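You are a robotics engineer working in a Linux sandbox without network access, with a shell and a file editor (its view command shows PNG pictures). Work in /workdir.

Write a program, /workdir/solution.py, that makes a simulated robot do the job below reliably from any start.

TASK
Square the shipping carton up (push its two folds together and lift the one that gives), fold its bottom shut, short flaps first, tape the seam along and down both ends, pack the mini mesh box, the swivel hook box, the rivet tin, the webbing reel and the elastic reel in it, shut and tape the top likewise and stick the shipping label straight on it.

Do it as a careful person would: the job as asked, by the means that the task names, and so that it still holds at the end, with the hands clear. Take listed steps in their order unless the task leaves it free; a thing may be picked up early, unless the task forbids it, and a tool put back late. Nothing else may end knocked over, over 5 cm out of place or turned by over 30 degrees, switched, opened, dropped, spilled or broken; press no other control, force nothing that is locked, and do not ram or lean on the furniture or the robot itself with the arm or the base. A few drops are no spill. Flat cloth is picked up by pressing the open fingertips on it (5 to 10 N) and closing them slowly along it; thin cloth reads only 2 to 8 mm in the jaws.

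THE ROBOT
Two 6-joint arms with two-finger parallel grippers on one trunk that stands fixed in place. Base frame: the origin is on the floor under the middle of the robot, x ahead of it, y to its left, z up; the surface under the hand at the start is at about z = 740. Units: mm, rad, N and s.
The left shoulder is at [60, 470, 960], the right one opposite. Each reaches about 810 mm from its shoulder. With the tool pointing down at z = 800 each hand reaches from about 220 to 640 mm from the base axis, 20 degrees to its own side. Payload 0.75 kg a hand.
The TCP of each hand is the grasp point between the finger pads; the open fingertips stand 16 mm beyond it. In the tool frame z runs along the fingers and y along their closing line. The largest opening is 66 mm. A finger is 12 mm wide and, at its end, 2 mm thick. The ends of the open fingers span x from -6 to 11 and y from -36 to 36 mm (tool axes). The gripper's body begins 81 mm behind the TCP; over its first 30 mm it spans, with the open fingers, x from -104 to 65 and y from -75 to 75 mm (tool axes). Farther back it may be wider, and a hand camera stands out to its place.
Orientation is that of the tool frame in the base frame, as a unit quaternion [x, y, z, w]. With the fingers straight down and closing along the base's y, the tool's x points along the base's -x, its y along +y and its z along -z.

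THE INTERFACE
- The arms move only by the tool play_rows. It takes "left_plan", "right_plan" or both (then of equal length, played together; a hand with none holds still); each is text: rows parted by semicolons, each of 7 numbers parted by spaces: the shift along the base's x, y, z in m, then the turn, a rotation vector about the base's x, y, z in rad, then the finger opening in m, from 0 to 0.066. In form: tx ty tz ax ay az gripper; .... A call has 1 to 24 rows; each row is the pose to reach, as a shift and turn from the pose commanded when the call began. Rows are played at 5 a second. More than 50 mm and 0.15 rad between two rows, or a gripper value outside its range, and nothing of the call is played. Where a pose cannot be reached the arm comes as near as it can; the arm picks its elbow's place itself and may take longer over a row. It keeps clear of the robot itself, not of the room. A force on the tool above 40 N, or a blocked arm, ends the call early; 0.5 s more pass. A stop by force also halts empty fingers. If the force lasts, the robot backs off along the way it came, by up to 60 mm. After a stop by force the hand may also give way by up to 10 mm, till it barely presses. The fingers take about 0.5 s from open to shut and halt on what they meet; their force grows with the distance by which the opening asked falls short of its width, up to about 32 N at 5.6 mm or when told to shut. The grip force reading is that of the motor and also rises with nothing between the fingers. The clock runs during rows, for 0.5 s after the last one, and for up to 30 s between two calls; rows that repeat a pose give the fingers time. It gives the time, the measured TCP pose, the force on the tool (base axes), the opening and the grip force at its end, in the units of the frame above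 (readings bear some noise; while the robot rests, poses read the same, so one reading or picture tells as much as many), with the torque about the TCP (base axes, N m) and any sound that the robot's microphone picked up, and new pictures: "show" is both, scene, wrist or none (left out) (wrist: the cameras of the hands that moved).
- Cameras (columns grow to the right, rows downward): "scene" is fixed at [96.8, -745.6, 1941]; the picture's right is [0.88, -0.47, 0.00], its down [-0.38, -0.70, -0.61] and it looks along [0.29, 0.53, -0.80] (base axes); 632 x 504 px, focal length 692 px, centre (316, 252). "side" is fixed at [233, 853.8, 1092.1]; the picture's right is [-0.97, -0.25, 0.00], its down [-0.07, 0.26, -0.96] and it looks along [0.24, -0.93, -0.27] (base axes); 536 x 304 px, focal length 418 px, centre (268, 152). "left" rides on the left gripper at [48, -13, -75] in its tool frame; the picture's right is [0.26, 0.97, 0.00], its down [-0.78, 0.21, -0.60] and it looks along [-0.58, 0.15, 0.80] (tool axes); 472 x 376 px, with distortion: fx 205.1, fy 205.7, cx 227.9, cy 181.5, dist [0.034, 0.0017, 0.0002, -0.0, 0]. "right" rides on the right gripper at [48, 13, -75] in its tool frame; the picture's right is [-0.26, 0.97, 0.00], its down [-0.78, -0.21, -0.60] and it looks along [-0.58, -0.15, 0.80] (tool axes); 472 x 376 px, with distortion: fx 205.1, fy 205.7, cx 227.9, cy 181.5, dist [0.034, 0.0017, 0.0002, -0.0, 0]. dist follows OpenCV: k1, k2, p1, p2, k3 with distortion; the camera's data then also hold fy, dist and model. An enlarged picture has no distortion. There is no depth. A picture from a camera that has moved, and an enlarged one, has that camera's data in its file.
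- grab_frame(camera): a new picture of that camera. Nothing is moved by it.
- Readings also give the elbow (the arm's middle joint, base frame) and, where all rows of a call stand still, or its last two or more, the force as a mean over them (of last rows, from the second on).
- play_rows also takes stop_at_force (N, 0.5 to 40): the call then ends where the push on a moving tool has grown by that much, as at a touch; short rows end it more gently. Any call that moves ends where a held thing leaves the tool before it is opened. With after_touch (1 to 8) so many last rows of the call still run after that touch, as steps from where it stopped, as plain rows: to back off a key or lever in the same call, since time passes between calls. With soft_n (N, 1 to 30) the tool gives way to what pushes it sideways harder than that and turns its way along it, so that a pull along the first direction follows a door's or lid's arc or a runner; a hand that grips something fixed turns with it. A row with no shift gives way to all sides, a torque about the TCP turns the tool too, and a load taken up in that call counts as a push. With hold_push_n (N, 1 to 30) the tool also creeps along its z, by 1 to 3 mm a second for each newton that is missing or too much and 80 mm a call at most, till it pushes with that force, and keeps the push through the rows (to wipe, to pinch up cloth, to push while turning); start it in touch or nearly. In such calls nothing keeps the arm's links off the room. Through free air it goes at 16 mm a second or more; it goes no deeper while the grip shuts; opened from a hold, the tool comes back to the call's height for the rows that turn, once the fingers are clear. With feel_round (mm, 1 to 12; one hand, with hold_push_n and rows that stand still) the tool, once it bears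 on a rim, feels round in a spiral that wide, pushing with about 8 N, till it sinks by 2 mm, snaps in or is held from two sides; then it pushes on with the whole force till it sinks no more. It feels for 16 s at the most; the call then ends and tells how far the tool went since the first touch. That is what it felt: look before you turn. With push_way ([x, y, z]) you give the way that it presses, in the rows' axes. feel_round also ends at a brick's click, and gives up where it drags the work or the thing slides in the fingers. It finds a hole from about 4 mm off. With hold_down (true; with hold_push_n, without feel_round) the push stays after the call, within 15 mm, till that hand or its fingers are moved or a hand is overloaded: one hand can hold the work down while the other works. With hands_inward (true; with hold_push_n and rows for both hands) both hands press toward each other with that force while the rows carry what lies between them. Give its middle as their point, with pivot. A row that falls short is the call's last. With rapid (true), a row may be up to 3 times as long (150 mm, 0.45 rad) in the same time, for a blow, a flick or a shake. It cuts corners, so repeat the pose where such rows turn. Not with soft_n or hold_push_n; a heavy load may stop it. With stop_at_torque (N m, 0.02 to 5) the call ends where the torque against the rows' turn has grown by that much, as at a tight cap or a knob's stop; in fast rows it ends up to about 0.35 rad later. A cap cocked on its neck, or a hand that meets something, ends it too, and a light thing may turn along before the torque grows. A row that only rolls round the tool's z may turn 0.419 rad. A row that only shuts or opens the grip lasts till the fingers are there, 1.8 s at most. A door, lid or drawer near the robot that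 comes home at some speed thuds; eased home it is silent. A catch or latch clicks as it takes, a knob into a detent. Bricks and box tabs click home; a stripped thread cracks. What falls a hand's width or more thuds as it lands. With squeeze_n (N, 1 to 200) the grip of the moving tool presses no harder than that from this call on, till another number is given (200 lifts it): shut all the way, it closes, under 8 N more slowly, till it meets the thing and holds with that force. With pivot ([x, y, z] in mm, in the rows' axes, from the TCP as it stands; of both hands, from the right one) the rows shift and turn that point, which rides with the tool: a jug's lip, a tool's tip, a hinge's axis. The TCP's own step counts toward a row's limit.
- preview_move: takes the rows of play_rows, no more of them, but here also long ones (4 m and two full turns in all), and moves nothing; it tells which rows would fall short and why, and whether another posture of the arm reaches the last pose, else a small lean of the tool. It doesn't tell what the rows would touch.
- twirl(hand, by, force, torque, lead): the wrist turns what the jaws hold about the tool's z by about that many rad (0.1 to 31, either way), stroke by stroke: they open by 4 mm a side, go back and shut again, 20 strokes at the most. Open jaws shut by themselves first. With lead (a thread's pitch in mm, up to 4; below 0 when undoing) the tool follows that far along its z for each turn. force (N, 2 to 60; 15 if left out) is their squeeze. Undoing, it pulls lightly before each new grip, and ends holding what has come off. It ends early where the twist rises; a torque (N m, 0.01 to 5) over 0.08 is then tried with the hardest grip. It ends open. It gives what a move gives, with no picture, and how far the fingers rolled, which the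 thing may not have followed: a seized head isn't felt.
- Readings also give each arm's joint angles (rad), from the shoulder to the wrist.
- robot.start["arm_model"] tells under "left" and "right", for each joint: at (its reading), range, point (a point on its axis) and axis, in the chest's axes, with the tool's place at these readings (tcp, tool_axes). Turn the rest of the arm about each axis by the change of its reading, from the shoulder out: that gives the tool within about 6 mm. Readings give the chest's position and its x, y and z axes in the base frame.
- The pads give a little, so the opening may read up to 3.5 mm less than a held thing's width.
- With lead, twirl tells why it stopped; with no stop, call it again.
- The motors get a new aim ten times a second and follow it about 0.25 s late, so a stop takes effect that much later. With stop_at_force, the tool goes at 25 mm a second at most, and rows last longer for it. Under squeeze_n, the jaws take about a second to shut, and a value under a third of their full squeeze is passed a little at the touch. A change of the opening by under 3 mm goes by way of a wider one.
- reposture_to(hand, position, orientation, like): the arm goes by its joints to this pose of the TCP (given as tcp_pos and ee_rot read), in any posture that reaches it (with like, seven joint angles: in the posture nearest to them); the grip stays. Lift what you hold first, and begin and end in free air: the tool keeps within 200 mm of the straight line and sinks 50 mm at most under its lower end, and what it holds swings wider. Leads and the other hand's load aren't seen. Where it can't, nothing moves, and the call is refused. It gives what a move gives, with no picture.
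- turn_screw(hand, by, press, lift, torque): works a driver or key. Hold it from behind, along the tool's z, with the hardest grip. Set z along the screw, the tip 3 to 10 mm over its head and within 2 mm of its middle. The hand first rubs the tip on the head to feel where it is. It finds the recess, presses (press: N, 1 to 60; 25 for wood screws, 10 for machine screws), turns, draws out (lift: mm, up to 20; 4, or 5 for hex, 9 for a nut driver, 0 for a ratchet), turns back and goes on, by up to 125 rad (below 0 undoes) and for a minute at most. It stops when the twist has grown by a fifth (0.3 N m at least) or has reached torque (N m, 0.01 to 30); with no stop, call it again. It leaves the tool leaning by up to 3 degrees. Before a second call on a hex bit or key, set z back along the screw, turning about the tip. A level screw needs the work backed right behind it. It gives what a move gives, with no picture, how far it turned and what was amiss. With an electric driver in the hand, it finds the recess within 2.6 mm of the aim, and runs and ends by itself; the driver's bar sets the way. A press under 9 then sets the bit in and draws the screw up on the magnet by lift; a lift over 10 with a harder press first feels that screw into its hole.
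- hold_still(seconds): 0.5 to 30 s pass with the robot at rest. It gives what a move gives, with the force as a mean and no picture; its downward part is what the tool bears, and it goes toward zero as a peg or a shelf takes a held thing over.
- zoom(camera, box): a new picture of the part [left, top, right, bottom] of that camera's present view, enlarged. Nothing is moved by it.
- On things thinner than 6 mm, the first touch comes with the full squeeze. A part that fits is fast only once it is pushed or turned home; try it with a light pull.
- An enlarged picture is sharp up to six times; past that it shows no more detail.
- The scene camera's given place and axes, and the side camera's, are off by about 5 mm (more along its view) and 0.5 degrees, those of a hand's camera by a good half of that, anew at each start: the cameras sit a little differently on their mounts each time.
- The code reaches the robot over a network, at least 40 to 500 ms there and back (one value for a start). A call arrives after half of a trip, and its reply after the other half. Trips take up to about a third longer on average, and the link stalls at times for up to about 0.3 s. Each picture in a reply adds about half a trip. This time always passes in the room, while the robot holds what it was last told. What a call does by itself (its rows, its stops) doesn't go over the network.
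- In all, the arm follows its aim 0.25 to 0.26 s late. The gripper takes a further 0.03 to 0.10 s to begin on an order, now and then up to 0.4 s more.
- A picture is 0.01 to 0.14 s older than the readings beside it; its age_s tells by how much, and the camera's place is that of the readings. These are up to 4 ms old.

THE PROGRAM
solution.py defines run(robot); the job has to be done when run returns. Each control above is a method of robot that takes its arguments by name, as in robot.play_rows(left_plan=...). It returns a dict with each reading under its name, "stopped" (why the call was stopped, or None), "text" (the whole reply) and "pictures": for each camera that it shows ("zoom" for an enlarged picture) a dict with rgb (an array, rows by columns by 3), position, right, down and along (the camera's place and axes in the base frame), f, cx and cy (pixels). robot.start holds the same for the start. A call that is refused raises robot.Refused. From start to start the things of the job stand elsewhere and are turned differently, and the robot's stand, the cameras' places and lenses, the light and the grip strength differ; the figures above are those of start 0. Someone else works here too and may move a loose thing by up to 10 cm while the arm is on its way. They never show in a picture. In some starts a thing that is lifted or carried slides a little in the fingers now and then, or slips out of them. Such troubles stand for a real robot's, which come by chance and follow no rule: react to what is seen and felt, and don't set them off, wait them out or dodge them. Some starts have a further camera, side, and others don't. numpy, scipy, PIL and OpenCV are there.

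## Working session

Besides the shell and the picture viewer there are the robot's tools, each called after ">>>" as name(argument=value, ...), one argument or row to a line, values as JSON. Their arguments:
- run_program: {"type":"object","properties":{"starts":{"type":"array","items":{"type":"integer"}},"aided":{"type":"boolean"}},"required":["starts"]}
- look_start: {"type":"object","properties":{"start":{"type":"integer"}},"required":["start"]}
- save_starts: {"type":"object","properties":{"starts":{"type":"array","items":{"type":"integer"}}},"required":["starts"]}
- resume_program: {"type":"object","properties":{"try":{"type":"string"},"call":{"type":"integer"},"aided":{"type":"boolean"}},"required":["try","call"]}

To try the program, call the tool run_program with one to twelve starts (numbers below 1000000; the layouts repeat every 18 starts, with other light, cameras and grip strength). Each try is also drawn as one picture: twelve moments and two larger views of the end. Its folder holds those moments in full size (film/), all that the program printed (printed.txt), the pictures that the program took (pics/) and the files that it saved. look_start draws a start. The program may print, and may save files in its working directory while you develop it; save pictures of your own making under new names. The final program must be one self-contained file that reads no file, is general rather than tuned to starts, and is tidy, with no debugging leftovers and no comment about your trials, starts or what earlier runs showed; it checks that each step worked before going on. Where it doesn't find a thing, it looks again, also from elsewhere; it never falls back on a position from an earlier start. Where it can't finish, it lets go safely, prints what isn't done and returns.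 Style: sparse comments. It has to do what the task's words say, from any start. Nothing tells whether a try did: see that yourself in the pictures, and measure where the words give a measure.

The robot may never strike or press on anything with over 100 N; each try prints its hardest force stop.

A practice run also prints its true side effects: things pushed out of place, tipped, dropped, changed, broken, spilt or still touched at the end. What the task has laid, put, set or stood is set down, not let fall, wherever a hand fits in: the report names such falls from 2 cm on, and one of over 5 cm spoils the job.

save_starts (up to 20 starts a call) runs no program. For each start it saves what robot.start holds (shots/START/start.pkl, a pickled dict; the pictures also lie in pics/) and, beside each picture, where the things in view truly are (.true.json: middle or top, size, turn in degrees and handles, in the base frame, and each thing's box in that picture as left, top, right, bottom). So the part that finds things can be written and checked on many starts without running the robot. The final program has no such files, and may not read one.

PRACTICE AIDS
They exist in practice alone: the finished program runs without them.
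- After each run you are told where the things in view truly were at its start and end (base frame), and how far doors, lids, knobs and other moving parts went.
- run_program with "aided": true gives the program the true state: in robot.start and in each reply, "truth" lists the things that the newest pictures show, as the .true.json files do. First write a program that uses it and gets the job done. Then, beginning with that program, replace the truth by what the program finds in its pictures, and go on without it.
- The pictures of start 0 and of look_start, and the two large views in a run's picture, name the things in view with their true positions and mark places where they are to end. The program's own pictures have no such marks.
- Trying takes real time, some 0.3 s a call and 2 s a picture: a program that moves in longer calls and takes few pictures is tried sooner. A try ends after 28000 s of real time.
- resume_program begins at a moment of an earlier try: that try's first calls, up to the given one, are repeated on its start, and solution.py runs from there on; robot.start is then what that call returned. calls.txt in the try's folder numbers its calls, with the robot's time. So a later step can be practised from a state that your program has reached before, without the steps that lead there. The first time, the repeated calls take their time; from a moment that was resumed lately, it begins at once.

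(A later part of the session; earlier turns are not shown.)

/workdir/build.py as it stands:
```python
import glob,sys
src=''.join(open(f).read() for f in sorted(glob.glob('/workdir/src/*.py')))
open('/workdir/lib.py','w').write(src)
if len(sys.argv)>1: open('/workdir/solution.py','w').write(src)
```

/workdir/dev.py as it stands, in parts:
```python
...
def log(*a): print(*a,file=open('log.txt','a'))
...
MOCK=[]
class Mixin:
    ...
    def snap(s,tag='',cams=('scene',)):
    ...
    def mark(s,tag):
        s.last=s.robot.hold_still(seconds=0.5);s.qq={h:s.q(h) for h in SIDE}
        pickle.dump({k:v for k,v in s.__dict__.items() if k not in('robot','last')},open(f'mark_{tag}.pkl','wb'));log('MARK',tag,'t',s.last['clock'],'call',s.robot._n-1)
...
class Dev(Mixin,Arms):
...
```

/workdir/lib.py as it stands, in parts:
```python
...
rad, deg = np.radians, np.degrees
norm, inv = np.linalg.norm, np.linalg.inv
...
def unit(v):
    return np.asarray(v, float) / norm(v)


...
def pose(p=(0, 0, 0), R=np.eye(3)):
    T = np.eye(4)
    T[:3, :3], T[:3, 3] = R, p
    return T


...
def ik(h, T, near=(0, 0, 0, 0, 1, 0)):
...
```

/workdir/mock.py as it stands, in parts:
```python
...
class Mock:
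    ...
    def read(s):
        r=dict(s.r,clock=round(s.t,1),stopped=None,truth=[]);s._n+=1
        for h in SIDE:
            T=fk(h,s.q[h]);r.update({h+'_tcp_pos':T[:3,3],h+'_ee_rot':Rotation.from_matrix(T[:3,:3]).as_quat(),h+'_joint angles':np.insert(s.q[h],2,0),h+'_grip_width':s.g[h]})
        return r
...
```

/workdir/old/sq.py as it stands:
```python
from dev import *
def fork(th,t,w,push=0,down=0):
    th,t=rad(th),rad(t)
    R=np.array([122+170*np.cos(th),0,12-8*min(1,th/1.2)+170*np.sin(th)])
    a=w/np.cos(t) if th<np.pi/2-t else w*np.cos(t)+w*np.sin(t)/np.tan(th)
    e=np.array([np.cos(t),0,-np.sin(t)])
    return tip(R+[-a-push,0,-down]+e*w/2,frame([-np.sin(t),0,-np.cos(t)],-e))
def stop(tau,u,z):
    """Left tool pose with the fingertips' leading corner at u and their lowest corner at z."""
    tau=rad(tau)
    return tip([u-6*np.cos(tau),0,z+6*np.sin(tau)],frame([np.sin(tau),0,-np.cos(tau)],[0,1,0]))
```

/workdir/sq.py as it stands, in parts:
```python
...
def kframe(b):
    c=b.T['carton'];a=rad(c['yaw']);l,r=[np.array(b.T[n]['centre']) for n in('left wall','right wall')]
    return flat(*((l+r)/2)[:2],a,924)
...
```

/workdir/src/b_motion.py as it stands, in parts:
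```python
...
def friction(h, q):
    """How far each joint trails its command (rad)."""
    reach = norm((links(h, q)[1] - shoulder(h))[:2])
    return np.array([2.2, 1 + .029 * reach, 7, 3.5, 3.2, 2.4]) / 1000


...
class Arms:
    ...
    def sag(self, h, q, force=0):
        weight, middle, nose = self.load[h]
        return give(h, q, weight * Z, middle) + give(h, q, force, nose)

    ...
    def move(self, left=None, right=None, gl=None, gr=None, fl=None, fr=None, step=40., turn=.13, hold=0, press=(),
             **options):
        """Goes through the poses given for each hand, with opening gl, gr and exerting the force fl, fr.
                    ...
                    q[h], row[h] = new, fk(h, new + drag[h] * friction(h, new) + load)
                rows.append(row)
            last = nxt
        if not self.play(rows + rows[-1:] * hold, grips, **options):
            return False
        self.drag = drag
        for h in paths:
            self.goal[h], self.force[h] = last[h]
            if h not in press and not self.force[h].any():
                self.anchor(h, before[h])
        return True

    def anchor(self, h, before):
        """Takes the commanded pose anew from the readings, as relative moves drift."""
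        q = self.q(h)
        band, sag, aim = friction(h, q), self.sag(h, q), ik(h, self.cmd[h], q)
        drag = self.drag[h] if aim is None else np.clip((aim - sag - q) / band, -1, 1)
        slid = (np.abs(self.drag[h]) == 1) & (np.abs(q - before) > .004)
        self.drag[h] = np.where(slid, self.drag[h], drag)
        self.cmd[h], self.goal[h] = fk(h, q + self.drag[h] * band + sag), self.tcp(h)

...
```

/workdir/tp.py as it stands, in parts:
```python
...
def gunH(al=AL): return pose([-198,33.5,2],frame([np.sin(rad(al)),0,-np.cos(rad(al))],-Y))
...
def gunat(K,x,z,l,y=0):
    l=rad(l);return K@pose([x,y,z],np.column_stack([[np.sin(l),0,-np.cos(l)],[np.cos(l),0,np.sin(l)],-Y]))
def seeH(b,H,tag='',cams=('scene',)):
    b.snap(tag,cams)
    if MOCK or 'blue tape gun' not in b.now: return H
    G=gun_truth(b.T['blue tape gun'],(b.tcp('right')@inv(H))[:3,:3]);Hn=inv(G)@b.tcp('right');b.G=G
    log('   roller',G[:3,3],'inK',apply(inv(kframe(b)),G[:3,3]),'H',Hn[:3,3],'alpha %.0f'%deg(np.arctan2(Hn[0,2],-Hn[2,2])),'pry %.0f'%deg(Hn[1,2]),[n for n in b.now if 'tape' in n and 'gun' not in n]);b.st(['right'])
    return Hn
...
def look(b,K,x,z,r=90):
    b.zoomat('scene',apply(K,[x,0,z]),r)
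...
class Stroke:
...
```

```bash
cd /workdir && cat dev.py sq.py fl.py tp.py
```

```text
import os,pickle,traceback
os.system('python3 /workdir/build.py') if not os.environ.get('NOBUILD') and os.getcwd()=='/workdir' else None
from lib import *
import lib
np.set_printoptions(precision=1,suppress=True,linewidth=200)
def log(*a): print(*a,file=open('log.txt','a'))
def cframe(c): return flat(*c['centre'][:2],rad(c['yaw']))
MOCK=[]
class Mixin:
    def devinit(s):
        s.watch=['carton'];s.T={};s.S={};s.up(s.robot.start)
        if s.robot.start['clock']>1:
            d=pickle.load(open('/workdir/resume.pkl','rb'));T=s.T;s.__dict__.update(d);s.T={**s.T,**T};log('resumed')
    def up(s,r):
        s.now={t['name'].replace('shipping carton ','').replace('shipping ',''):t for t in r.get('truth') or []};s.T.update(s.now)
    def snap(s,tag='',cams=('scene',)):
        seen={}
        for c in cams: s.up(s.robot.grab_frame(camera=c));seen.update(s.now)
        s.now=seen;o=f'[{tag}] t={s.last["clock"]} '
        for n,t in sorted(seen.items()):
            if 'now' in t:
                if 'flap' not in n or abs(t['now'])>1.5: o+=''.join(w[0] for w in n.split()).upper()+f'={t["now"]:.0f} '
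            elif n in s.watch: o+=f'{n}{np.array(t.get("centre",t.get("top"))).astype(int)}y{t.get("yaw")}t{t.get("tilt")} '
        log(o)
    def st(s,hs=('left','right'),ref=None):
        o=''
        for h in hs:
            T=s.tcp(h);C=(ref or s.goal)[h]
            o+=f'{h[0]} p{T[:3,3].round()} e{T[:3,3]-C[:3,3]} r{deg(apart(T,C)[1]):.1f} F{np.array(s.last[h+"_wrist_force"]).round()} g{s.width(h)} | '
        log('   ',o)
    def mark(s,tag):
        s.last=s.robot.hold_still(seconds=0.5);s.qq={h:s.q(h) for h in SIDE}
        pickle.dump({k:v for k,v in s.__dict__.items() if k not in('robot','last')},open(f'mark_{tag}.pkl','wb'));log('MARK',tag,'t',s.last['clock'],'call',s.robot._n-1)
    def play(s,*a,**k):
        ok=super().play(*a,**k)
        if not ok: log('STOP',s.last['clock'],str(s.last['stopped'])[:120])
        elif any(apart(s.tcp(h),s.cmd[h])[1]>.12 for h in a[1]) or 'short' in s.last.get('text','')[:400]: log('OFF',s.last.get('text','')[:330])
        return ok
    def zoomat(b,h,p,r):
        if h in SIDE or h not in b.S: b.S[h]=b.robot.grab_frame(camera=h)['pictures'][h]
        c=b.S[h];d=np.array(p)-c['position'];z=d@c['along'];u=c['cx']+c['f']*(d@c['right'])/z;v=c['cy']+c['f']*(d@c['down'])/z
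        k=c['f']*r/z;H,W=c['rgb'].shape[:2]
        try: r=b.robot.zoom(camera=h,box=[int(x) for x in np.clip([u-k*1.25,v-k,u+k*1.25,v+k],0,[W,H,W,H])]);b.up(r);return r['pictures']['zoom']
        except b.robot.Refused as e: log('zoom refused',e)
class Dev(Mixin,Arms):
    def __init__(s,robot): super().__init__(robot);s.devinit()
def guard(f):
    def run(robot):
        try: f(robot)
        except Exception: log(traceback.format_exc()[-900:])
    return run
def gun_truth(g,R0):
    d=unit(np.array(g['centre'])-g['handles'][0]);e=unit([93,17,0])
    f=lambda r:np.r_[(rot(r)@R0)@e-d,np.arccos((rot(r)@R0)[2,2])-np.radians(g['tilt']),0.05*r]
    R=rot(least_squares(f,np.zeros(3)).x)@R0
    return pose(np.array(g['centre'])+R@[141.5,-50.5,0],R)
from dev import *
both=('left','right')
def corner(s,t,u,z):
    """s=+1 pushes toward +u (left hand); the inner corner of the tip is at u,z"""
    t=rad(t);R=frame([s*np.sin(t),0,-np.cos(t)],[0,s,0])
    return tips(np.array([u,0,z])+6*R[:,0],R)
def square(b,C,C1,tl=20,tr=18,h=10,P=16):
    u=C[:3,0]
    l0,r0=C@corner(1,tl,-130,12*np.sin(rad(tl))),C@corner(-1,tr,300,12*np.sin(rad(tr)))
    b.move(left=[up(l0,60),up(l0,18)],right=[up(r0,60),up(r0,18)],gl=0,gr=0);b.settle(left=up(l0,18),right=up(r0,18))
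    b.move(left=up(l0,-7),right=up(r0,-6),step=6,press=both)
    dr,dl=b.lag('right')[2]-6,b.lag('left')[2]-7;log('table',dl,dr)
    L=lambda C,t,z=0:up(C@corner(1,t,-130,12*np.sin(rad(t))+z),dl);R=lambda C,t,u,z:up(C@corner(-1,t,u,z),dr)
    b.move(left=L(C,tl),right=R(C,tr,300,h),fl=-4*Z,step=6);b.settle(right=R(C,tr,300,h),tol=.8)
    b.move(right=R(C,tr,274,h),step=6,press=both)
    b.move(right=R(C,tr,280,h),fl=P*u-6*Z,fr=-P*u)
    b.move(right=R(C,tr,276,h+35),fr=-P*.7*u,fl=P*.7*u-6*Z,step=6);b.snap('lift')
    top=lambda th:np.array([110+170*np.cos(rad(th)),4+168*np.sin(rad(th))])
    def at(C,th,tl,z=0,down=4):
        p=top(th);d=C[:3,:3]@unit([p[0]+130,0,p[1]-4])
        return dict(left=L(C,tl,z),right=R(C,18+th*.2,*p),fl=8.5*(d if z else C[:3,0])-down*Z,fr=-8.5*d)
    def go(*rows,**k): b.move(**{n:[r[n] for r in rows] for n in rows[0]},**k);b.st()
    go(at(C,30,24),at(C,45,28),step=12);b.snap(45)
    go(at(C,45,28,3,0),*[at(blend(C,C1,t),45,28,3,0) for t in (.33,.67,1)],at(C1,45,30),step=15);b.snap('shift')
    go(at(C1,60,38),at(C1,75,45),at(C1,88,48),step=12);b.snap(88)
    F=lambda g,f:C1[:3,:3]@(f*np.array([-np.sin(rad(g)),0,-np.cos(rad(g))]))
    b.move(right=R(C1,30,*top(92)),fr=F(25,13),fl=0,left=L(C1,48,3),press=both);b.st();b.snap('over')
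    b.move(left=[shift(L(C1,48,20),-60*C1[:3,0]),shift(L(C1,20,150),-170*C1[:3,0])]);b.st();b.snap('alone')
    for th,g,f in ((105,20,10),(125,10,7),(146,0,6)):
        b.move(right=R(C1,20,*top(th)),fr=F(g,f),step=12);b.st(['right']);b.snap(th)
    b.robot.hold_still(seconds=10);b.snap('held')
    b.move(right=[R(C1,20,*top(th)) for th in (130,115,100)]+[R(C1,20,130,210)],fr=[F(10,4),F(15,3),F(15,1),np.zeros(3)],step=15);b.snap('rel')
def grip(T,s,t,p=(0,0,0),out=0):
    """hand s on an end wall; T: x along u, closing line along y; tilt t about the closing line"""
    R=frame([s*np.cos(rad(t)),0,-np.sin(rad(t))],[0,s,0])
    return T@tips(np.array([-s*(122+out),0,0])+p,R)
def pinch(K,h,z,t,flip,out=0):
    """K carton frame (x long, z to top); closing line along K.z or K.y"""
    pass
def hands(M,t,out=0):
    """M: x along u, y = closing line, origin pinch centre. t: tilt"""
    o={}
    for h,s in SIDE.items():
        R=frame([s*np.cos(rad(t)),0,-np.sin(rad(t))],[0,s,0])
        o[h]=M@tips([-s*(120+6*abs(np.sin(rad(t)))+out),0,0],R)
    return o
def rollx(a): return pose(R=rot(X*rad(a)))
def duo(b,rows,f,**k):
    return b.move(left=[hands(*r)['left'] for r in rows],right=[hands(*r)['right'] for r in rows],fl=[f*r[0][:3,0] for r in rows],fr=[-f*r[0][:3,0] for r in rows],**k)
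def stand(b,C,C1):
    M0=C@pose([0,0,132])@rollx(-90)
    b.move(right=shift(up(b.tcp('right'),30),60*C[:3,0]))
    for h,T in hands(up(M0,90),0,60).items(): b.swing(h,T)
    duo(b,[(M0,0,25)],0,gl=52,gr=52);b.settle(**hands(M0,0,25));b.st()
    duo(b,[(M0,0,0)],0,step=10,press=both);duo(b,[(M0,0,0)],5);b.st();b.snap('pinched')
    M1=C1@pose([0,45,136]);rows=[]
    for a in range(0,91,15):
        M=blend(C,M1,a/90);M[2,3]=TABLE+np.sin(rad(a))*136+np.cos(rad(a))*132+15
        rows.append((M@rollx(-90-a),-30*a/90))
    duo(b,rows,5,step=20);b.st();b.snap('up')
    M1=M1@rollx(180)
    duo(b,[(up(M1,-3),-30)],5,step=6);b.st();b.snap('down')
    duo(b,[(up(M1,-3),-30)],0,press=both);duo(b,[(up(M1,-3),-30,25)],0,step=15);b.snap('rel')
    return M1
def down(t,s,d):
    """tool down, leaning t toward direction d (unit), closing line s"""
    return frame(np.sin(rad(t))*np.asarray(d)-np.cos(rad(t))*Z,s)
def kframe(b):
    c=b.T['carton'];a=rad(c['yaw']);l,r=[np.array(b.T[n]['centre']) for n in('left wall','right wall')]
    return flat(*((l+r)/2)[:2],a,924)
def short(b,K,h,end=135):
    """K: origin at crease level centre, x along length toward right hand"""
    s=SIDE[h];rows=[]
    for a,r in ((-15,74),(0,74),(20,68),(45,56),(70,42),(90,33),(115,30),(end,30)):
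        t=np.interp(a,[0,90,140],[35,20,5]);A=rad(a);n=np.array([-s*np.cos(A),0,np.sin(A)])
        rows.append(K@corner(s,t,*(np.array([-s*116+s*r*np.sin(A),0,r*np.cos(A)])+n*4+(s*X*11*np.clip((a-45)/45,0,1)))[[0,2]]))
    b.swing(h,up(rows[0],50));b.move(**{h:rows[:4],'g'+h[0]:0},step=15);b.snap(h);b.move(**{h:rows[4:]},step=15,press=both);b.st([h]);b.snap(h)
    b.robot.hold_still(seconds=5)
    b.move(**{h:[rows[-2],rows[-3],up(rows[-3],110)]},step=20);b.snap('rel')
def long(b,K,h,v,end=88):
    """v=+1 far flap"""
    s=SIDE[h];rows=[]
    for a,r in ((-15,76),(0,76),(20,72),(45,64),(70,58),(end,55)):
        A=rad(a);p=np.array([-s*40,v*(85-r*np.sin(A)),4+r*np.cos(A)])+4*np.array([0,v*np.cos(A),np.sin(A)])
        rows.append(K@tips(p+Z*3,frame([s*.6,-v*.1,-.8],[0,s,0])))
    b.swing(h,up(rows[0],50));b.move(**{h:rows,'g'+h[0]:0},step=15,press=both);b.st([h]);b.snap(h)
    b.robot.hold_still(seconds=5)
    b.move(**{h:[rows[-2],rows[-3],up(rows[-3],50)]},step=20);b.snap('rel')
def park(b,h): b.swing(h,pose([330,280*SIDE[h],1050],frame(-Z,Y)))
from sq import *
def touch(p,n,d,y):
    R=frame(d,y);n=unit(n)
    return tips(np.asarray(p,float)+n*(6*abs(R[:,0]@n)+2*abs(R[:,1]@n)),R)
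def lean(t,az): return np.array([np.sin(rad(t))*np.cos(rad(az)),np.sin(rad(t))*np.sin(rad(az)),-np.cos(rad(t))])
def orbit(b,K,K1):
    def at(K,out,z,t):
        K=up(K,z-24)
        return dict(left=K@touch([-120-out,0,0],-X,lean(60,0),Y),right=K@touch([120+out,0,0],X,lean(60,180-30*t),Y))
    for h in both: b.swing(h,at(K,60,130,0)[h],[at(K,0,0,0)[h],at(K1,0,0,1)[h]])
    b.move(**at(K,25,0,0),gl=52,gr=0);b.move(**at(K,0,0,0),step=10,press=both);b.move(fl=4*K[:3,0],fr=-4*K[:3,0])
    Ks=[(blend(K,K1,t),t) for t in (0,.25,.5,.75,1)]
    rows=[at(k,0,10,t) for k,t in Ks]+[at(K1,0,0,1)]
    F=[4*k[:3,0] for k,t in Ks]
    b.move(left=[r['left'] for r in rows],right=[r['right'] for r in rows],fl=F,fr=[-f for f in F],step=20);b.st()
    b.move(fl=0,fr=0,press=both);b.move(**at(K1,25,0,1),step=12);b.snap('orbit')
def poke(K,h,x,z,lam=8,beta=20,y=32):
    s=SIDE[h];R=rot(X*rad(beta))@frame(lean(lam,90-90*s),-X)
    return K@tips([-s*(122-x),y,z],R)
def shorts(b,K,deep=dict(left=(30,-50),right=(40,-36))):
    pts=[(-30,72),(-6,72),(18,68),(38,52),(42,24),(38,0)]
    P={h:[poke(K,h,x,z,y=y) for (x,z),y in zip(pts+[deep[h]],(10,10,10,15,28,32,32))] for h in both}
    for h in both: b.swing(h,up(P[h][0],30),P[h])
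    b.move(**{h:P[h][0] for h in both},gl=0,gr=0);b.settle(**{h:P[h][0] for h in both})
    b.move(**P,step=10,press=both);b.st();b.snap('short');b.robot.hold_still(seconds=10)
    b.move(**{h:[poke(K,h,42,0),poke(K,h,42,30)] for h in both},step=6);b.snap('rest')
    b.move(**{h:[poke(K,h,42,60),poke(K,h,0,110)] for h in both},step=30);b.snap('rest')
def onflap(K,h,a,r,u=-20,w=54):
    s=SIDE[h];A=rad(a);n=np.array([0,s*np.cos(A),np.sin(A)]);p=np.array([u,s*(87-r*np.sin(A)),4+r*np.cos(A)])+2*n
    return K@(touch(p-Y*w/2,n,lean(42,0),Y) if h=='left' else touch(p,n,lean(42,100),X))
def longs(b,K):
    L=lambda *p:[onflap(K,'left',*x) for x in p];R=lambda *p:[onflap(K,'right',*x) for x in p];y=K[:3,1]
    wall=lambda o,z,u=-20:shift(R((0,z,u))[0],-o*y)
    b.move(**{h:[back(b.goal[h],20),up(back(b.goal[h],50),140)] for h in both})
    l0=shift(L((0,36))[0],14*y)
    b.swing('right',wall(18,110),R((0,72),(90,40)));b.swing('left',up(l0,90),L((0,36),(90,58)))
    b.move(left=l0,right=wall(18,70),gl=54,gr=0);b.settle(left=l0,right=wall(18,70))
    b.move(left=L((0,36)),right=wall(0,70),step=8,press=both)
    b.move(right=R((20,70)),fl=-8*y,step=8,press=both)
    b.move(right=R((40,70),(55,70)),fl=-3*y,step=8,press=both);b.st();b.snap('near45')
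    b.move(right=R((40,70),(15,70))+[wall(15,60),wall(15,-12),wall(0,-12)],fl=0,step=15,press=both)
    b.move(left=[shift(L((0,36))[0],8*y),shift(L((0,64))[0],8*y),L((0,64))[0]],step=12,press=both)
    b.move(left=L((20,64)),fl=-7*y,step=8,press=both)
    b.move(left=L((40,64),(50,64)),fl=-4*y,step=8,press=both);b.st();b.snap('far40')
    b.move(left=L((40,64),(25,64)),fl=0,step=15,press=both)
    b.move(right=[wall(15,-12),wall(15,50,30),wall(0,62,30)],step=15,press=both)
    b.move(right=R(*[(a,62,30) for a in (25,45,65,90)]),step=10,press=both);b.move(fr=-5*Z);b.st();b.snap('near')
    b.move(left=L((40,64),(55,64),(72,64),(90,62)),step=10,press=both);b.move(fl=-7*Z);b.st();b.snap('far')
    b.move(right=back(b.goal['right'],100),fr=0);b.snap('hold');b.st();b.zoomat('scene',K[:3,3],200)
from fl import *
AL=40
def gunH(al=AL): return pose([-198,33.5,2],frame([np.sin(rad(al)),0,-np.cos(rad(al))],-Y))
def gunlying(g): return pose([*g['centre'][:2],769],Rz(rad(g['yaw'])))@pose([141.5,-50.5,0])
def tipped(G0,pitch,roll,yaw=0,lift=0):
    R=Rz(rad(yaw))@G0[:3,:3]@Ry(rad(pitch))@rot(X*rad(roll))
    foot=apply(G0,[0,0,-29])+Z*(12*np.sqrt(1-R[2,2]**2)+lift)
    return pose(foot+29*R[:,2],R)
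RAISE=[(0,0,0),(10,0,10),(20,0,20),(30,0,30),(40,0,40),(52,10,40),(62,30,40)]
def gunat(K,x,z,l,y=0):
    l=rad(l);return K@pose([x,y,z],np.column_stack([[np.sin(l),0,-np.cos(l)],[np.cos(l),0,np.sin(l)],-Y]))
def seeH(b,H,tag='',cams=('scene',)):
    b.snap(tag,cams)
    if MOCK or 'blue tape gun' not in b.now: return H
    G=gun_truth(b.T['blue tape gun'],(b.tcp('right')@inv(H))[:3,:3]);Hn=inv(G)@b.tcp('right');b.G=G
    log('   roller',G[:3,3],'inK',apply(inv(kframe(b)),G[:3,3]),'H',Hn[:3,3],'alpha %.0f'%deg(np.arctan2(Hn[0,2],-Hn[2,2])),'pry %.0f'%deg(Hn[1,2]),[n for n in b.now if 'tape' in n and 'gun' not in n]);b.st(['right'])
    return Hn
def fetchpath(K,G0):
    H=gunH();rows=[tipped(G0,p,r)@gunH(al) for p,r,al in RAISE]
    air=[shift(tipped(G0,68,60,0,60),[-50,0,0])@H,gunat(K,230,0,10)@H,gunat(K,175,-45,-15)@H]
    return rows,air
def fetch(b,K,G0):
    H=gunH();rows,air=fetchpath(K,G0);T=rows[0]
    b.move(right=up(b.goal['right'],60))
    b.swing('right',up(T,120),rows+air)
    b.move(right=up(T,45),gr=60);b.settle(right=up(T,45));b.move(right=T,step=15);b.settle(right=T)
    b.move(gr=0,hold=6,press=both,squeeze_n=7)
    b.carry('right',2.5,(0,0,10));b.move(right=rows[:5],step=15,turn=.08);seeH(b,H,'pivoted');b.move(gr=0,hold=3,squeeze_n=200)
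    b.move(right=rows[5:],step=15,turn=.08);seeH(b,H,'rolled')
    b.carry('right',3.7,apply(inv(H),[-115,48,0]),inv(H)[:3,3]);b.move(right=air,step=20,turn=.1);b.settle(right=air[-1])
    return seeH(b,H,'air')
def look(b,K,x,z,r=90):
    b.zoomat('scene',apply(K,[x,0,z]),r)
def joints(b,h):
    q=b.q(h);w=np.r_[b.last[h+'_wrist_force'],np.array(b.last[h+'_moment'])*1000]
    log('      dq',(ik(h,b.cmd[h],q)-q)*1000,'model',b.sag(h,q,b.force[h])*1000,'Nm',(jacobian(h,q).T@w/1000).round(2).tolist())
class Stroke:
    def __init__(s,b,K,H): s.b,s.K,s.H,s.y=b,K,H,0
    def go(s,pts,tag=None,step=8,**k):
        """pts: (x,z,lean,fx,fz)"""
        b=s.b;ok=b.move(right=[gunat(s.K,*p[:3],s.y)@s.H for p in pts],fr=[s.K[:3,:3]@[p[3],0,p[4]] for p in pts],step=step,turn=.06,press=both,**k)
        if tag:
            Hn=seeH(b,s.H,tag);joints(b,'right');e=apply(inv(s.K),(b.tcp('right')@inv(Hn))[:3,3])[1]
            s.y-=.7*e
            if not MOCK: log('      tilt %.1f steer %.1f bias %.1f'%(deg(b.G[2,2]),deg(b.G[:3,2]@s.K[:3,0]),s.y))
def arc(x,z,a0,a1,l0,l1,f0,f1,n=4):
    o=[]
    for t in np.linspace(0,1,n):
        a=rad(a0+t*(a1-a0));f=f0+t*(f1-f0);o.append((x+12*np.cos(a),z+12*np.sin(a),l0+t*(l1-l0),-f*np.cos(a),-f*np.sin(a)))
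    return o
def beside(K,z=5): return K@touch([10,62,z],Z,lean(42,-70),Rz(rad(-70))@Y)
```

```bash
cd /workdir && cat runs/058_start13/solution.py; echo ------; cat runs/058_start13/log.txt; echo ------; cat runs/057_start13/solution.py; echo -----; cat runs/057_start13/log.txt; cat mock.py; cat pr.sh pr2.sh last.sh cm.sh
```

```text
import sys
sys.path.insert(0,'/workdir')
from tp import *
@guard
def run(robot):
    b=Dev(robot);b.snap()
    K=kframe(b);H=pose([-214,35,5],gunH(35)[:3,:3]);S=Stroke(b,K,H)
    b.move(right=gunat(K,160,-45,0)@H,step=15)
    S.go([(150,-45,0,0,0)],'near')
    S.go([(136,-45,0,0,0),(136,-45,0,-7,0)],'touch',hold=3);look(b,K,124,-30)
    S.go([(136,0,0,-7,0),(136,8,0,-5,0),(132,17,0,-3,0),(124,19,0,0,-3),(116,17,0,0,-9)],'corner',step=5);look(b,K,124,-20)
    S.go([(85,17,0,0,-9)],'top')
    S.go([(50,17,0,0,-9)],'top');look(b,K,100,0)
    L=b.tcp('left');b.move(left=up(L,25),fl=0,step=15);b.move(left=shift(up(L,35),-20*K[:3,0]+40*K[:3,1]),gl=0)
    b.swing('left',shift(up(beside(K),45),10*K[:3,1]),[beside(K)]);b.move(left=beside(K),step=8,press=both);b.move(fl=-10*Z);b.st();b.snap('beside')
    b.mark('mid')
    S.go([(0,17,10,0,-9)],'top')
    S.go([(-55,17,28,0,-9)],'top')
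    S.go([(-115,17,45,0,-9)],'top');look(b,K,-20,0,170)
    S.go(arc(-124,5,90,180,45,50,9,6)+[(-136,-45,50,6,0)],'down',step=5);look(b,K,-124,0,120);b.snap('',['left','side'])
    b.mark('down')
    S.go([(-136,-65,50,6,0),(-140,-65,30,6,0)],'cut',step=5)
    S.go([(-170,-50,30,0,0),(-200,40,40,0,0)],'away',step=15);look(b,K,-60,0,190);b.snap('',['left','side'])
    b.mark('cut')
------
resumed
[] t=190.8 BBF=90 BW=92 carton[ 344 -111  876]y-31.0t90 FBF=90 LBF=90 LW=88 RBF=90 
[near] t=193.4 BBF=90 BW=92 carton[ 344 -111  876]y-31.0t90 FBF=90 LBF=90 LW=88 RBF=90 
   roller [ 527.5 -116.5  879.6] inK [157.7   2.6 -44.4] H [-212.1   38.6    4.5] alpha 36 pry -0 []
    r p[ 549. -139. 1093.] e[ 2.3 -1.5  0. ] r0.5 F[11.  5. -2.] g21.7 | 
      dq [  5.2 -28.    7.   10.3  -8.8 -10. ] model [-0.  -8.9 -7.6  5.5 -7.  -4.4] Nm [-0.97, 2.76, -0.66, -0.03, -1.35, 0.08]
      tilt -1.0 steer 1.1 bias -1.8
[touch] t=195.7 BBF=90 BW=92 carton[ 344 -111  876]y-31.0t90 FBF=90 LBF=90 LW=88 RBF=90 
   roller [ 508.1 -109.9  876.4] inK [137.6  -1.8 -47.6] H [-212.8   38.9    4.5] alpha 36 pry -1 []
    r p[ 527. -125. 1091.] e[-6.8  6.1 -1.7] r2.2 F[11.  1. -4.] g22.1 | 
      dq [ 45.  -24.    9.4  38.    1.7  64.8] model [ 55.3  -7.7  -2.   37.5  22.8 101. ] Nm [-3.37, 3.08, -0.14, -1.65, -1.84, -0.79]
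      tilt -0.0 steer 3.1 bias -0.6
[corner] t=200.0 BBF=90 BW=92 carton[ 343 -111  876]y-31.0t90 FBF=90 LBF=90 LW=88 RBF=90 
   roller [ 503.1 -115.   917.2] inK [136.   -8.7  -6.8] H [-212.7   37.     4.5] alpha 36 pry -3 []
    r p[ 523. -123. 1132.] e[  5.3  -3.2 -22.9] r3.3 F[11.  5. -2.] g21.6 | 
      dq [  7.8 -34.9  16.3   5.5 -14.6 -12.6] model [  0.   11.6   9.9 -13.5   8.9 -27.2] Nm [-1.48, 2.82, -0.6, -0.14, -1.7, 0.14]
      tilt 2.0 steer 0.4 bias 5.5
[top] t=201.6 BBF=90 BW=92 carton[ 343 -111  876]y-31.0t90 FBF=90 LBF=90 LW=88 RBF=90 
   roller [ 502.2 -118.4  916.9] inK [137.  -12.   -7.1] H [-212.3   37.5    4.5] alpha 36 pry -0 []
    r p[ 511. -115. 1132.] e[ 16.9 -16.5 -22.7] r5.7 F[14.  3. -1.] g21.6 | 
      dq [ 35.3 -37.3  24.3  21.1 -17.9  50.8] model [  0.   11.8  10.2 -10.8  10.2 -19.4] Nm [-3.42, 2.77, -1.1, -1.19, -2.12, -0.41]
      tilt 3.0 steer 3.9 bias 14.0
[top] t=203.2 BBF=90 BW=92 carton[ 343 -111  876]y-31.0t90 FBF=90 LBF=90 LW=88 RBF=90 
   roller [ 502.7 -115.2  917.7] inK [135.8  -9.1  -6.3] H [-212.3   38.1    4.8] alpha 35 pry -3 []
    r p[ 492.  -98. 1132.] e[ 23.8 -24.7 -22.5] r7.6 F[14.  2. -1.] g22.8 | 
      dq [ 54.7 -29.1  15.4  24.3 -15.7  90.4] model [  0.   11.8  10.5  -8.6  11.4 -15.1] Nm [-3.94, 2.69, -1.01, -1.73, -2.01, -0.73]
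      tilt 4.0 steer 3.4 bias 20.3
    l p[431.  23. 938.] e[-2.8  1.6 -6.4] r0.8 F[ 0. -0. 12.] g0.2 | r p[ 472.  -78. 1134.] e[  3.7  -3.9 -20.9] r3.7 F[ 6.  5. -3.] g21.6 | 
[beside] t=212.0 BBF=90 BW=92 carton[320 -24 876]y-25.0t90 FBF=53 LBF=90 RBF=90 RW=88 
MARK mid t 213.1 call 22
[top] t=215.9 BBF=90 BW=92 carton[320 -24 876]y-25.0t90 FBF=53 LBF=90 RBF=90 RW=88 
   roller [449.3 -66.6 926. ] inK [ 98.6 -42.9   2. ] H [-210.7   36.4    3.9] alpha 37 pry -3 []
    r p[ 417.  -40. 1136.] e[ 20.  -17.  -22.1] r6.8 F[ 9.  4. -2.] g22.1 | 
      dq [ 44.6 -21.9   8.3  17.4 -16.8  88.3] model [ 0.  12.  11.2  1.4 14.4  2.9] Nm [-2.62, 2.49, -0.19, -1.36, -0.79, -0.63]
      tilt 3.0 steer 1.6 bias 16.8
[top] t=220.3 BBF=90 BW=92 carton[318 -22 876]y-25.0t90 FBF=53 LBF=90 RBF=90 RW=88 
   roller [313.9 -49.5 940.2] inK [-30.6 -84.9  16.2] H [-204.4   34.2    6. ] alpha 19 pry -2 []
    r p[ 289.   36. 1128.] e[ -1.5  -1.3 -18.7] r3.2 F[-1. -8. -8.] g21.5 | 
      dq [  2.1   7.7 -10.7 -11.   -4.    6.2] model [ 0.  11.5 10.4 15.6  8.1 24.6] Nm [-0.99, 2.75, 4.13, 1.07, 1.69, 0.29]
      tilt 15.8 steer -9.7 bias 51.8
[top] t=224.1 BBF=90 BW=92 carton[318 -22 876]y-25.0t90 FBF=54 LBF=90 RBF=90 RW=88 
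   roller [261.  -10.  950.8] inK [-95.7 -71.7  26.8] H [-200.9   32.1    4.1] alpha 10 pry -1 []
    r p[ 209.  124. 1095.] e[  0.9  -3.2 -22.1] r2.7 F[  0. -13.  -5.] g21.5 | 
      dq [  6.8  17.4 -31.4   0.8   2.1  38.6] model [-0.  11.2  7.9 27.4  0.7 58.5] Nm [-2.1, 1.59, 3.51, 0.88, 2.67, -0.2]
      tilt 18.6 steer -17.9 bias 82.1
[down] t=230.7 BBF=90 BW=92 carton[318 -21 876]y-25.0t90 FBF=68 LBF=90 RBF=90 RW=88 
   roller [286.   -7.7 951.2] inK [-74.  -59.   27.2] H [-198.9   30.6    2.2] alpha 2 pry -2 []
    r p[ 227.  159. 1048.] e[ 33.9 -12.8   4.3] r10.5 F[-0. -0.  2.] g21.5 | 
      dq [ -5.7  22.9 -29.3  13.2   9.7  54.3] model [-54.5  -8.3  -2.7 -32.5  21.1 -81.4] Nm [0.19, -0.51, -0.11, -0.32, 0.17, -0.41]
      tilt 16.7 steer -27.8 bias 102.1
[] t=230.7 BBF=90 BW=92 carton[318 -21 876]y-25.0t90 FBF=68 LBF=90 RBF=90 RW=88 
MARK down t 232.0 call 36
[cut] t=236.8 BBF=90 BW=92 carton[318 -21 876]y-25.0t90 FBF=55 LBF=90 RBF=90 RW=88 
   roller [279.9 -24.4 950.8] inK [-72.2 -77.2  26.8] H [-198.    33.2    4.2] alpha -12 pry 0 []
    r p[ 295.  140. 1066.] e[ 40.  -17.8   3.8] r9.4 F[ 2. 12.  0.] g22.3 | 
      dq [ -2.7 -19.8  -4.9   9.5  -5.4  33.3] model [-56.2  -8.7  -4.1 -39.3  16.9 -98.1] Nm [1.65, 1.51, -1.08, -0.1, -1.67, -0.2]
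      tilt 33.7 steer -27.3 bias 134.3
Traceback (most recent call last):
  File "/workdir/dev.py", line 49, in run
    try: f(robot)
         ~^^^^^^^
  File "solution.py", line 23, in run
    S.go([(-170,-50,30,0,0),(-200,40,40,0,0)],'away',step=15);look(b,K,-60,0,190);b.snap('',['left','side'])
    ~~~~^^^^^^^^^^^^^^^^^^^^^^^^^^^^^^^^^^^^^^^^^^^^^^^^^^^^^
  File "/workdir/tp.py", line 41, in go
    b=s.b;ok=b.move(right=[gunat(s.K,*p[:3],s.y)@s.H for p in pts],fr=[s.K[:3,:3]@[p[3],0,p[4]] for p in pts],step=step,turn=.06,press=both,**k)
             ~~~~~~^^^^^^^^^^^^^^^^^^^^^^^^^^^^^^^^^^^^^^^^^^^^^^^^^^^^^^^^^^^^^^^^^^^^^^^^^^^^^^^^^^^^^^^^^^^^^^^^^^^^^^^^^^^^^^^^^^^^^^^^^^^^^
  File "/workdir/lib.py", line 268, in move
    raise Failed('the %s hand cannot reach %s' % (h, nxt[h][0][:3, 3].round()))
lib.Failed: the right hand cannot reach [ 191.  233. 1150.]

------
import sys
sys.path.insert(0,'/workdir')
from tp import *
@guard
def run(robot):
    b=Dev(robot);b.snap()
    K=kframe(b);H=pose([-214,35,6],gunH(35)[:3,:3])
    G=lambda x,z,l:gunat(K,x,z,l)@H;u=K[:3,0]
    b.move(right=[G(140,15,0),G(135,45,0),G(105,45,0)],fr=0,step=15)
    b.move(left=up(b.tcp('left'),-5),fl=-10*Z)
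    H=seeH(b,H,'above')
    b.move(right=G(105,17,0),step=6,press=both);b.move(fr=-18*Z,hold=5);seeH(b,H,'touch');look(b,K,100,0)
    b.move(right=G(50,17,0),step=5);seeH(b,H,'top');look(b,K,100,0)
    b.move(right=[G(50,17,0),G(50,50,0)],fr=0,step=6);seeH(b,H,'off');look(b,K,100,0)
    b.move(right=[G(160,50,0),G(160,-50,0),G(136,-50,0)],step=15,press=both);b.move(fr=-7*u,hold=5);seeH(b,H,'wall');look(b,K,124,-30)
    b.move(right=G(136,-15,0),step=5);seeH(b,H,'wall');look(b,K,124,-30)
    b.move(right=G(160,-15,0),fr=0,step=5);seeH(b,H,'wall');look(b,K,124,-30)
    b.mark('t2')
-----
resumed
[] t=208.9 BBF=85 BW=92 carton[ 344 -111  876]y-31.0t90 FBF=87 LBF=90 LW=88 RBF=90 
[above] t=213.1 BBF=90 BW=92 carton[ 345 -109  876]y-31.0t90 FBF=90 LBF=90 LW=88 RBF=90 
   roller [501.3 -90.1 973.4] inK [121.   10.8  49.4] H [-212.9   36.6    3.6] alpha 37 pry -2 []
    r p[ 512. -114. 1188.] e[ 0.6 -1.  -0.1] r0.1 F[11.  6.  2.] g21.6 | 
[touch] t=217.8 BBF=90 BW=92 carton[ 346 -109  876]y-31.0t90 FBF=90 LBF=90 LW=88 RBF=90 
   roller [478.2 -95.4 939.9] inK [104.2  -6.1  15.9] H [-213.2   35.3    3.6] alpha 39 pry 1 []
    r p[ 513. -124. 1151.] e[  2.7 -10.1  -2.7] r1.0 F[ 6.  2. 21.] g21.8 | 
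[top] t=220.8 BBF=90 BW=92 carton[ 346 -109  876]y-31.0t90 FBF=90 LBF=90 LW=88 RBF=90 
   roller [438.1 -84.6 939.5] inK [ 64.3 -17.5  15.5] H [-212.4   35.3    3. ] alpha 39 pry 1 []
    r p[ 464. -102. 1153.] e[  0.4 -16.1  -1.3] r4.6 F[ 6.  1. 17.] g21.9 | 
[off] t=224.0 BBF=90 BW=92 carton[ 346 -109  876]y-31.0t90 FBF=90 LBF=90 LW=88 RBF=90 
   roller [428.5 -62.4 976.4] inK [44.6 -3.4 52.4] H [-212.6   34.8    3.6] alpha 38 pry 2 []
    r p[ 462.  -89. 1188.] e[0. 0. 0.] r0.0 F[ -8.  -5. -10.] g21.8 | 
[wall] t=230.3 BBF=90 BW=92 carton[ 346 -109  876]y-31.0t90 FBF=90 LBF=90 LW=88 RBF=90 
   roller [ 506.9 -110.5  868. ] inK [136.6  -4.2 -56. ] H [-214.3   38.8    3.7] alpha 38 pry -5 []
    r p[ 529. -127. 1084.] e[-8.4  2.6 -2.8] r1.7 F[10. -0. -4.] g22.9 | 
[wall] t=232.4 BBF=90 BW=92 carton[ 346 -109  876]y-31.0t90 FBF=90 LBF=90 LW=88 RBF=90 
   roller [ 507.3 -109.7  905.7] inK [136.5  -3.3 -18.3] H [-215.1   38.1    3.9] alpha 37 pry -4 []
    r p[ 528. -125. 1123.] e[-9.6  4.7  0.8] r2.0 F[-1. -6. -8.] g23.1 | 
[wall] t=234.2 BBF=90 BW=92 carton[ 346 -108  876]y-31.0t90 FBF=90 LBF=90 LW=88 RBF=90 
   roller [ 521.7 -119.9  907.8] inK [154.1  -4.7 -16.2] H [-215.7   36.6    4.5] alpha 37 pry -0 []
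    r p[ 556. -144. 1122.] e[0. 0. 0.] r0.0 F[-10.  -4.  -9.] g21.6 | 
MARK t2 t 235.4 call 25
"""python3 mock.py [script] : dry run with an ideal robot; truth comes from script's fake(b,tag) if any"""
import sys,os,pickle,importlib.util,itertools
os.chdir('/workdir');sys.path.insert(0,'/workdir')
import dev
from lib import *
from scipy.spatial import cKDTree
import hand
HP={h:hand.rest(h,14) for h in SIDE}
def body(h,q,g):
    e,w,T=links(h,q)
    return apply(T,HP[h]),apply(T,np.vstack([hand.finger(s,g)[::5] for s in(1,-1)])),np.linspace(e,w,12)
class Mock:
    class Refused(Exception): pass
    def __init__(s,start):
        s.start=s.r=dict(start);s._n=0;s.q={h:np.delete(start[h+'_joint angles'],2) for h in SIDE};s.g={h:66 for h in SIDE};s.T={h:fk(h,s.q[h]) for h in SIDE};s.cmd=dict(s.T);s.t=start['clock'];s.start=s.read()
    def read(s):
        r=dict(s.r,clock=round(s.t,1),stopped=None,truth=[]);s._n+=1
        for h in SIDE:
            T=fk(h,s.q[h]);r.update({h+'_tcp_pos':T[:3,3],h+'_ee_rot':Rotation.from_matrix(T[:3,:3]).as_quat(),h+'_joint angles':np.insert(s.q[h],2,0),h+'_grip_width':s.g[h]})
        return r
    def check(s,w):
        B={h:body(h,s.q[h],s.g[h]) for h in SIDE}
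        d=min(cKDTree(np.vstack(B['left'][:2])).query(np.vstack(B['right'][:2]))[0].min(),cKDTree(B['left'][2]).query(np.vstack(B['right']))[0].min()-30,cKDTree(B['right'][2]).query(np.vstack(B['left']))[0].min()-30)
        w['hands']=min(w.get('hands',999),d)
        for h in SIDE:
            P=B[h][0];w[h[0]+'plat']=min(w.get(h[0]+'plat',999),np.maximum(P[:,0]-170,P[:,2]-833).min())
            w[h[0]+'low']=min(w.get(h[0]+'low',999),P[:,2].min()-786);w[h[0]+'ease']=min(w.get(h[0]+'ease',999),ease(h,s.q[h])*200)
    def warn(s,w):
        w={k:round(v) for k,v in w.items() if v<22}
        if w:
            import traceback;f=[x for x in traceback.extract_stack() if not x.filename.endswith(('lib.py','mock.py','dev.py'))][-1]
            print('  !',os.path.basename(f.filename),f.lineno,w)
    def play_rows(s,left_plan=None,right_plan=None,**k):
        P={h:np.array([[float(x) for x in r.split()] for r in p.split(';')]) for h,p in (('left',left_plan),('right',right_plan)) if p};w={};c=dict(s.cmd)
        for i in range(len(list(P.values())[0])):
            for h,p in P.items():
                T=pose(c[h][:3,3]+p[i,:3]*1000,rot(p[i,3:6])@c[h][:3,:3]);q=ik(h,T,s.q[h]);s.cmd[h]=T;s.g[h]=p[i,6]*1000
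                if q is None: print('  ! unreachable',h);continue
                f=friction(h,q);s.q[h]=np.clip(s.q[h],q-f,q+f)
            s.check(w);s.t+=.2
        s.t+=.8;s.warn(w);return s.read()
    def reposture_to(s,hand,position,orientation,like):
        T=pose(position,Rotation.from_quat(orientation).as_matrix());q=ik(hand,T,np.delete(like,2));q0=s.q[hand];w={}
        print('  reposture',hand,np.round(q-q0,1))
        for t in np.linspace(0,1,15): s.q[hand]=q0+t*(q-q0);s.check(w)
        s.cmd[hand]=T;s.t+=4;s.warn(w);return s.read()
    def hold_still(s,seconds): s.t+=seconds;return s.read()
    def grab_frame(s,camera): return s.read()
    def zoom(s,camera,box): return dict(s.read(),pictures={'zoom':None})
if __name__=='__main__':
    sp=importlib.util.spec_from_file_location('sol',sys.argv[1] if len(sys.argv)>1 else '/workdir/solution.py')
    dev.log=lambda *a: print(*a) if 'Traceback' in str(a[0]) or 'File' in str(a[0]) or os.environ.get('V') else None
    dev.MOCK.append(1)
    m=importlib.util.module_from_spec(sp);sp.loader.exec_module(m)
    st=pickle.load(open('shots/13/start.pkl','rb'));os.chdir('/tmp')
    if not os.environ.get('FRESH'):
        d=pickle.load(open('/workdir/resume.pkl','rb'));st['clock']=50
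        for h in SIDE: st[h+'_joint angles']=np.insert(d['qq'][h] if 'qq' in d else ik(h,d['goal'][h]),2,0)
    r=Mock(st);m.run(r);print('t',round(r.t),'calls',r._n)
#!/bin/bash
cd /workdir; d=$(ls -d runs/* | tail -1); echo $d; cat $d/log.txt | cut -c1-${W:-260} | tail -${N:-60}
./pr.sh | sed -E 's/(BBF|FBF|LBF|RBF)=90 //g; s/(LW|RW|BW)=[0-9]+ //g; s/roller \[[^]]*\] //; s/ +/ /g'
#!/bin/bash
# usage: last.sh glob n cols scale
cd /workdir; d=${D:-$(ls -d runs/* | tail -1)}; python3 mont.py v/a.png ${3:-3} ${4:-1} $(ls $d/pics/*.png | grep -v 000_ | grep -E "${1:-.}" | tail -${2:-9})
#!/bin/bash
# cm.sh run tag : copies the mark and prints the call number
cd /workdir; d=$(ls -d runs/$1*); cp $d/mark_$2.pkl resume.pkl; t=$(grep "MARK $2 " $d/log.txt | awk '{print $4}'); echo $d t=$t; grep hold_still $d/calls.txt | tail -8 | cut -c1-80
```

View /workdir/start0/pics/000_scene.png

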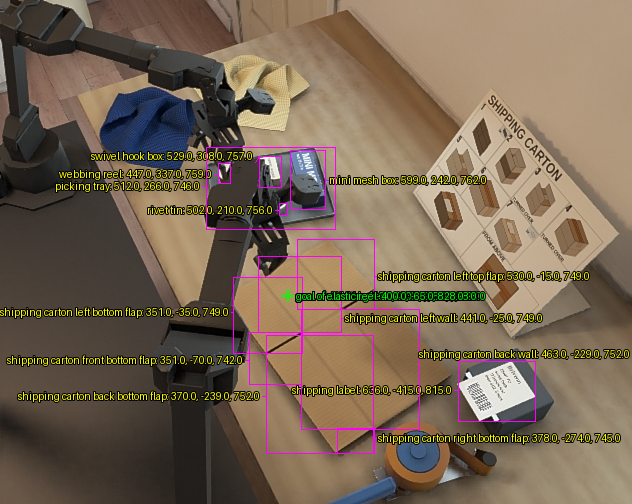

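```bash
cd /workdir && python3 - <<'E'
import re
s=open('src/b_motion.py').read()
s=s.replace("""            if h not in press and not self.force[h].any():
                self.anchor(h, before[h])""","""            if h not in press and ('hold_push_n' in options or not self.force[h].any()):
                self.anchor(h, before[h])""")
s=s.replace("band, sag, aim = friction(h, q), self.sag(h, q), ik(h, self.cmd[h], q)","band, sag, aim = friction(h, q), self.sag(h, q, self.force[h]), ik(h, self.cmd[h], q)")
open('src/b_motion.py','w').write(s)
s=open('tp.py').read()
a=s.index('class Stroke');b=s.index('def arc')
s=s[:a]+'''class Stroke:
    def __init__(s,b,K,H): s.b,s.K,s.H=b,K,H
    def go(s,pts,tag=None,F=None,step=8,**k):
        """pts: (x,z,lean); F: (fx,fz)"""
        b=s.b;f=np.zeros(3) if F is None else s.K[:3,:3]@[F[0],0,F[1]]
        if F is not None: k.update(hold_push_n=float(norm(f)),push_way=list(unit(f)))
        ok=b.move(right=[gunat(s.K,*p)@s.H for p in pts],fr=f,step=step,turn=.06,**k)
        if tag:
            s.H=seeH(b,s.H,tag)
            if F is not None and not MOCK: log('      ',b.last['text'][:0],'tilt %.1f steer %.1f'%(deg(b.G[2,2]),deg(b.G[:3,2]@s.K[:3,0])))
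'''+s[b:]
open('tp.py','w').write(s)
E
python3 build.py; cat > solution.py <<'E'
import sys
sys.path.insert(0,'/workdir')
from tp import *
@guard
def run(robot):
    b=Dev(robot);b.snap()
    K=kframe(b);H=pose([-214,35,5],gunH(35)[:3,:3]);S=Stroke(b,K,H)
    b.move(right=gunat(K,160,-45,0)@H,step=15)
    S.go([(150,-45,0)],'near');S.go([(138,-45,0)],'near')
    S.go([(136,-45,0)],'touch',(-4,0),hold=5);log(b.last.get('text','')[:700]);look(b,K,124,-30)
    S.go([(136,-8,0)],'wall',(-4,0));look(b,K,124,-20)
    S.go([(137,30,0),(120,32,0)],'over');S.go([(120,20,0)],'over')
    S.go([(120,17,0)],'touch',(0,-6),hold=5)
    S.go([(85,17,0)],'top',(0,-6))
    S.go([(50,17,0)],'top',(0,-6));look(b,K,100,0)
    b.mark('top')
E
python3 mock.py
```

```text
t 69 calls 25
```

>>> resume_program(
  try="056_start13",
  call=132,
  aided=true,
)

```text
start 13: the program ran to its end; ended at 209 s after 24 calls; force stops 0; side effects: order carton back bottom is still touched; order carton front bottom is still touched; tape gun is still touched; picture: runs/060_start13/film.png
truly, at the start (base frame, mm): shipping carton middle [465.0, 38.0, 742.0], turned -100.0 degrees; mini mesh box middle [406.0, 343.0, 762.0], turned 97.0 degrees; shipping carton inside top [421.0, 46.0, 828.0], turned -100.0 degrees; swivel hook box middle [496.0, 309.0, 757.0], turned 97.0 degrees; rivet tin middle [484.0, 410.0, 756.0], turned 97.0 degrees; webbing reel middle [583.0, 314.0, 759.0], turned 97.0 degrees; elastic reel middle [571.0, 413.0, 765.0], turned 97.0 degrees; shipping label middle [672.0, -316.0, 815.0], turned -122.0 degrees; picking tray middle [496.0, 354.0, 746.0], turned 97.0 degrees; shipping carton back bottom flap middle [342.0, -112.0, 752.0], turned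 to 0.0 degrees (shut 90.0, open 0.0); shipping carton front bottom flap middle [373.0, 55.0, 742.0], turned to 0.0 degrees (shut 90.0, open 0.0); shipping carton back wall middle [435.0, -129.0, 752.0], turned to 178.0 degrees (shut 90.0, open 0.0); shipping carton left bottom flap middle [383.0, 89.0, 749.0], turned to 0.0 degrees (shut 90.0, open 0.0); shipping carton left wall middle [471.0, 73.0, 749.0], turned to 2.0 degrees (shut 90.0, open 0.0); shipping carton left top flap middle [560.0, 57.0, 749.0], turned to 0.0 degrees (shut 90.0, open 0.0); shipping carton back top flap middle [527.0, -146.0, 752.0], turned to 0.0 degrees (shut 90.0, open 0.0)
truly, at the end (base frame, mm): shipping carton middle [332.0, -114.0, 876.0], turned -33.0 degrees; mini mesh box middle [406.0, 343.0, 762.0], turned 97.0 degrees; shipping carton inside top [380.0, -41.0, 921.0], turned -33.0 degrees; swivel hook box middle [496.0, 309.0, 757.0], turned 97.0 degrees; rivet tin middle [484.0, 410.0, 756.0], turned 97.0 degrees; webbing reel middle [583.0, 314.0, 759.0], turned 97.0 degrees; elastic reel middle [571.0, 413.0, 765.0], turned 97.0 degrees; shipping label middle [672.0, -316.0, 815.0], turned -122.0 degrees; shipping carton left bottom flap middle [315.0, 0.0, 923.0], turned to 90.0 degrees (shut 90.0, open 0.0); shipping carton back bottom flap middle [408.0, -7.0, 927.0], turned to 90.3 degrees (shut 90.0, open 0.0); shipping carton front bottom flap middle [356.0, -77.0, 927.0], turned to 90.3 degrees (shut 90.0, open 0.0); blue tape gun middle [507.0, -113.0, 1070.0], turned -46.0 degrees; shipping carton left wall middle [280.0, 25.0, 876.0], turned to 88.4 degrees (shut 90.0, open 0.0); shipping carton back wall middle [431.0, 29.0, 876.0], turned to 91.6 degrees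 (shut 90.0, open 0.0); shipping carton right bottom flap middle [448.0, -85.0, 923.0], turned to 90.0 degrees (shut 90.0, open 0.0); shipping carton left top flap middle [280.0, 25.0, 786.0], turned to 0.0 degrees (shut 90.0, open 0.0)
truly, parts that move: shipping carton back bottom flap turns from 90 (shut) to 0 (open) degrees: 0 at the start, 0 to 90.3 on the way, 90.3 at the end; shipping carton front bottom flap turns from 90 (shut) to 0 (open) degrees: 0 at the start, 0 to 90.3 on the way, 90.3 at the end; shipping carton back wall turns from 90 (shut) to 0 (open) degrees: 178 at the start, 91.6 to 178 on the way, 91.6 at the end; shipping carton left bottom flap turns from 90 (shut) to 0 (open) degrees: 0 at the start, 0 to 90 on the way, 90 at the end; shipping carton left wall turns from 90 (shut) to 0 (open) degrees: 2 at the start, 2 to 88.4 on the way, 88.4 at the end; shipping carton left top flap turns from 90 (shut) to 0 (open) degrees: 0 at the start, 0 to 0 on the way, 0 at the end; shipping carton back top flap turns from 90 (shut) to 0 (open) degrees: 0 at the start, 0 to 0 on the way, 0 at the end; shipping carton right bottom flap turns from 90 (shut) to 0 (open) degrees: 90 at the start, 90 to 90 on the way, 90 at the end
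```

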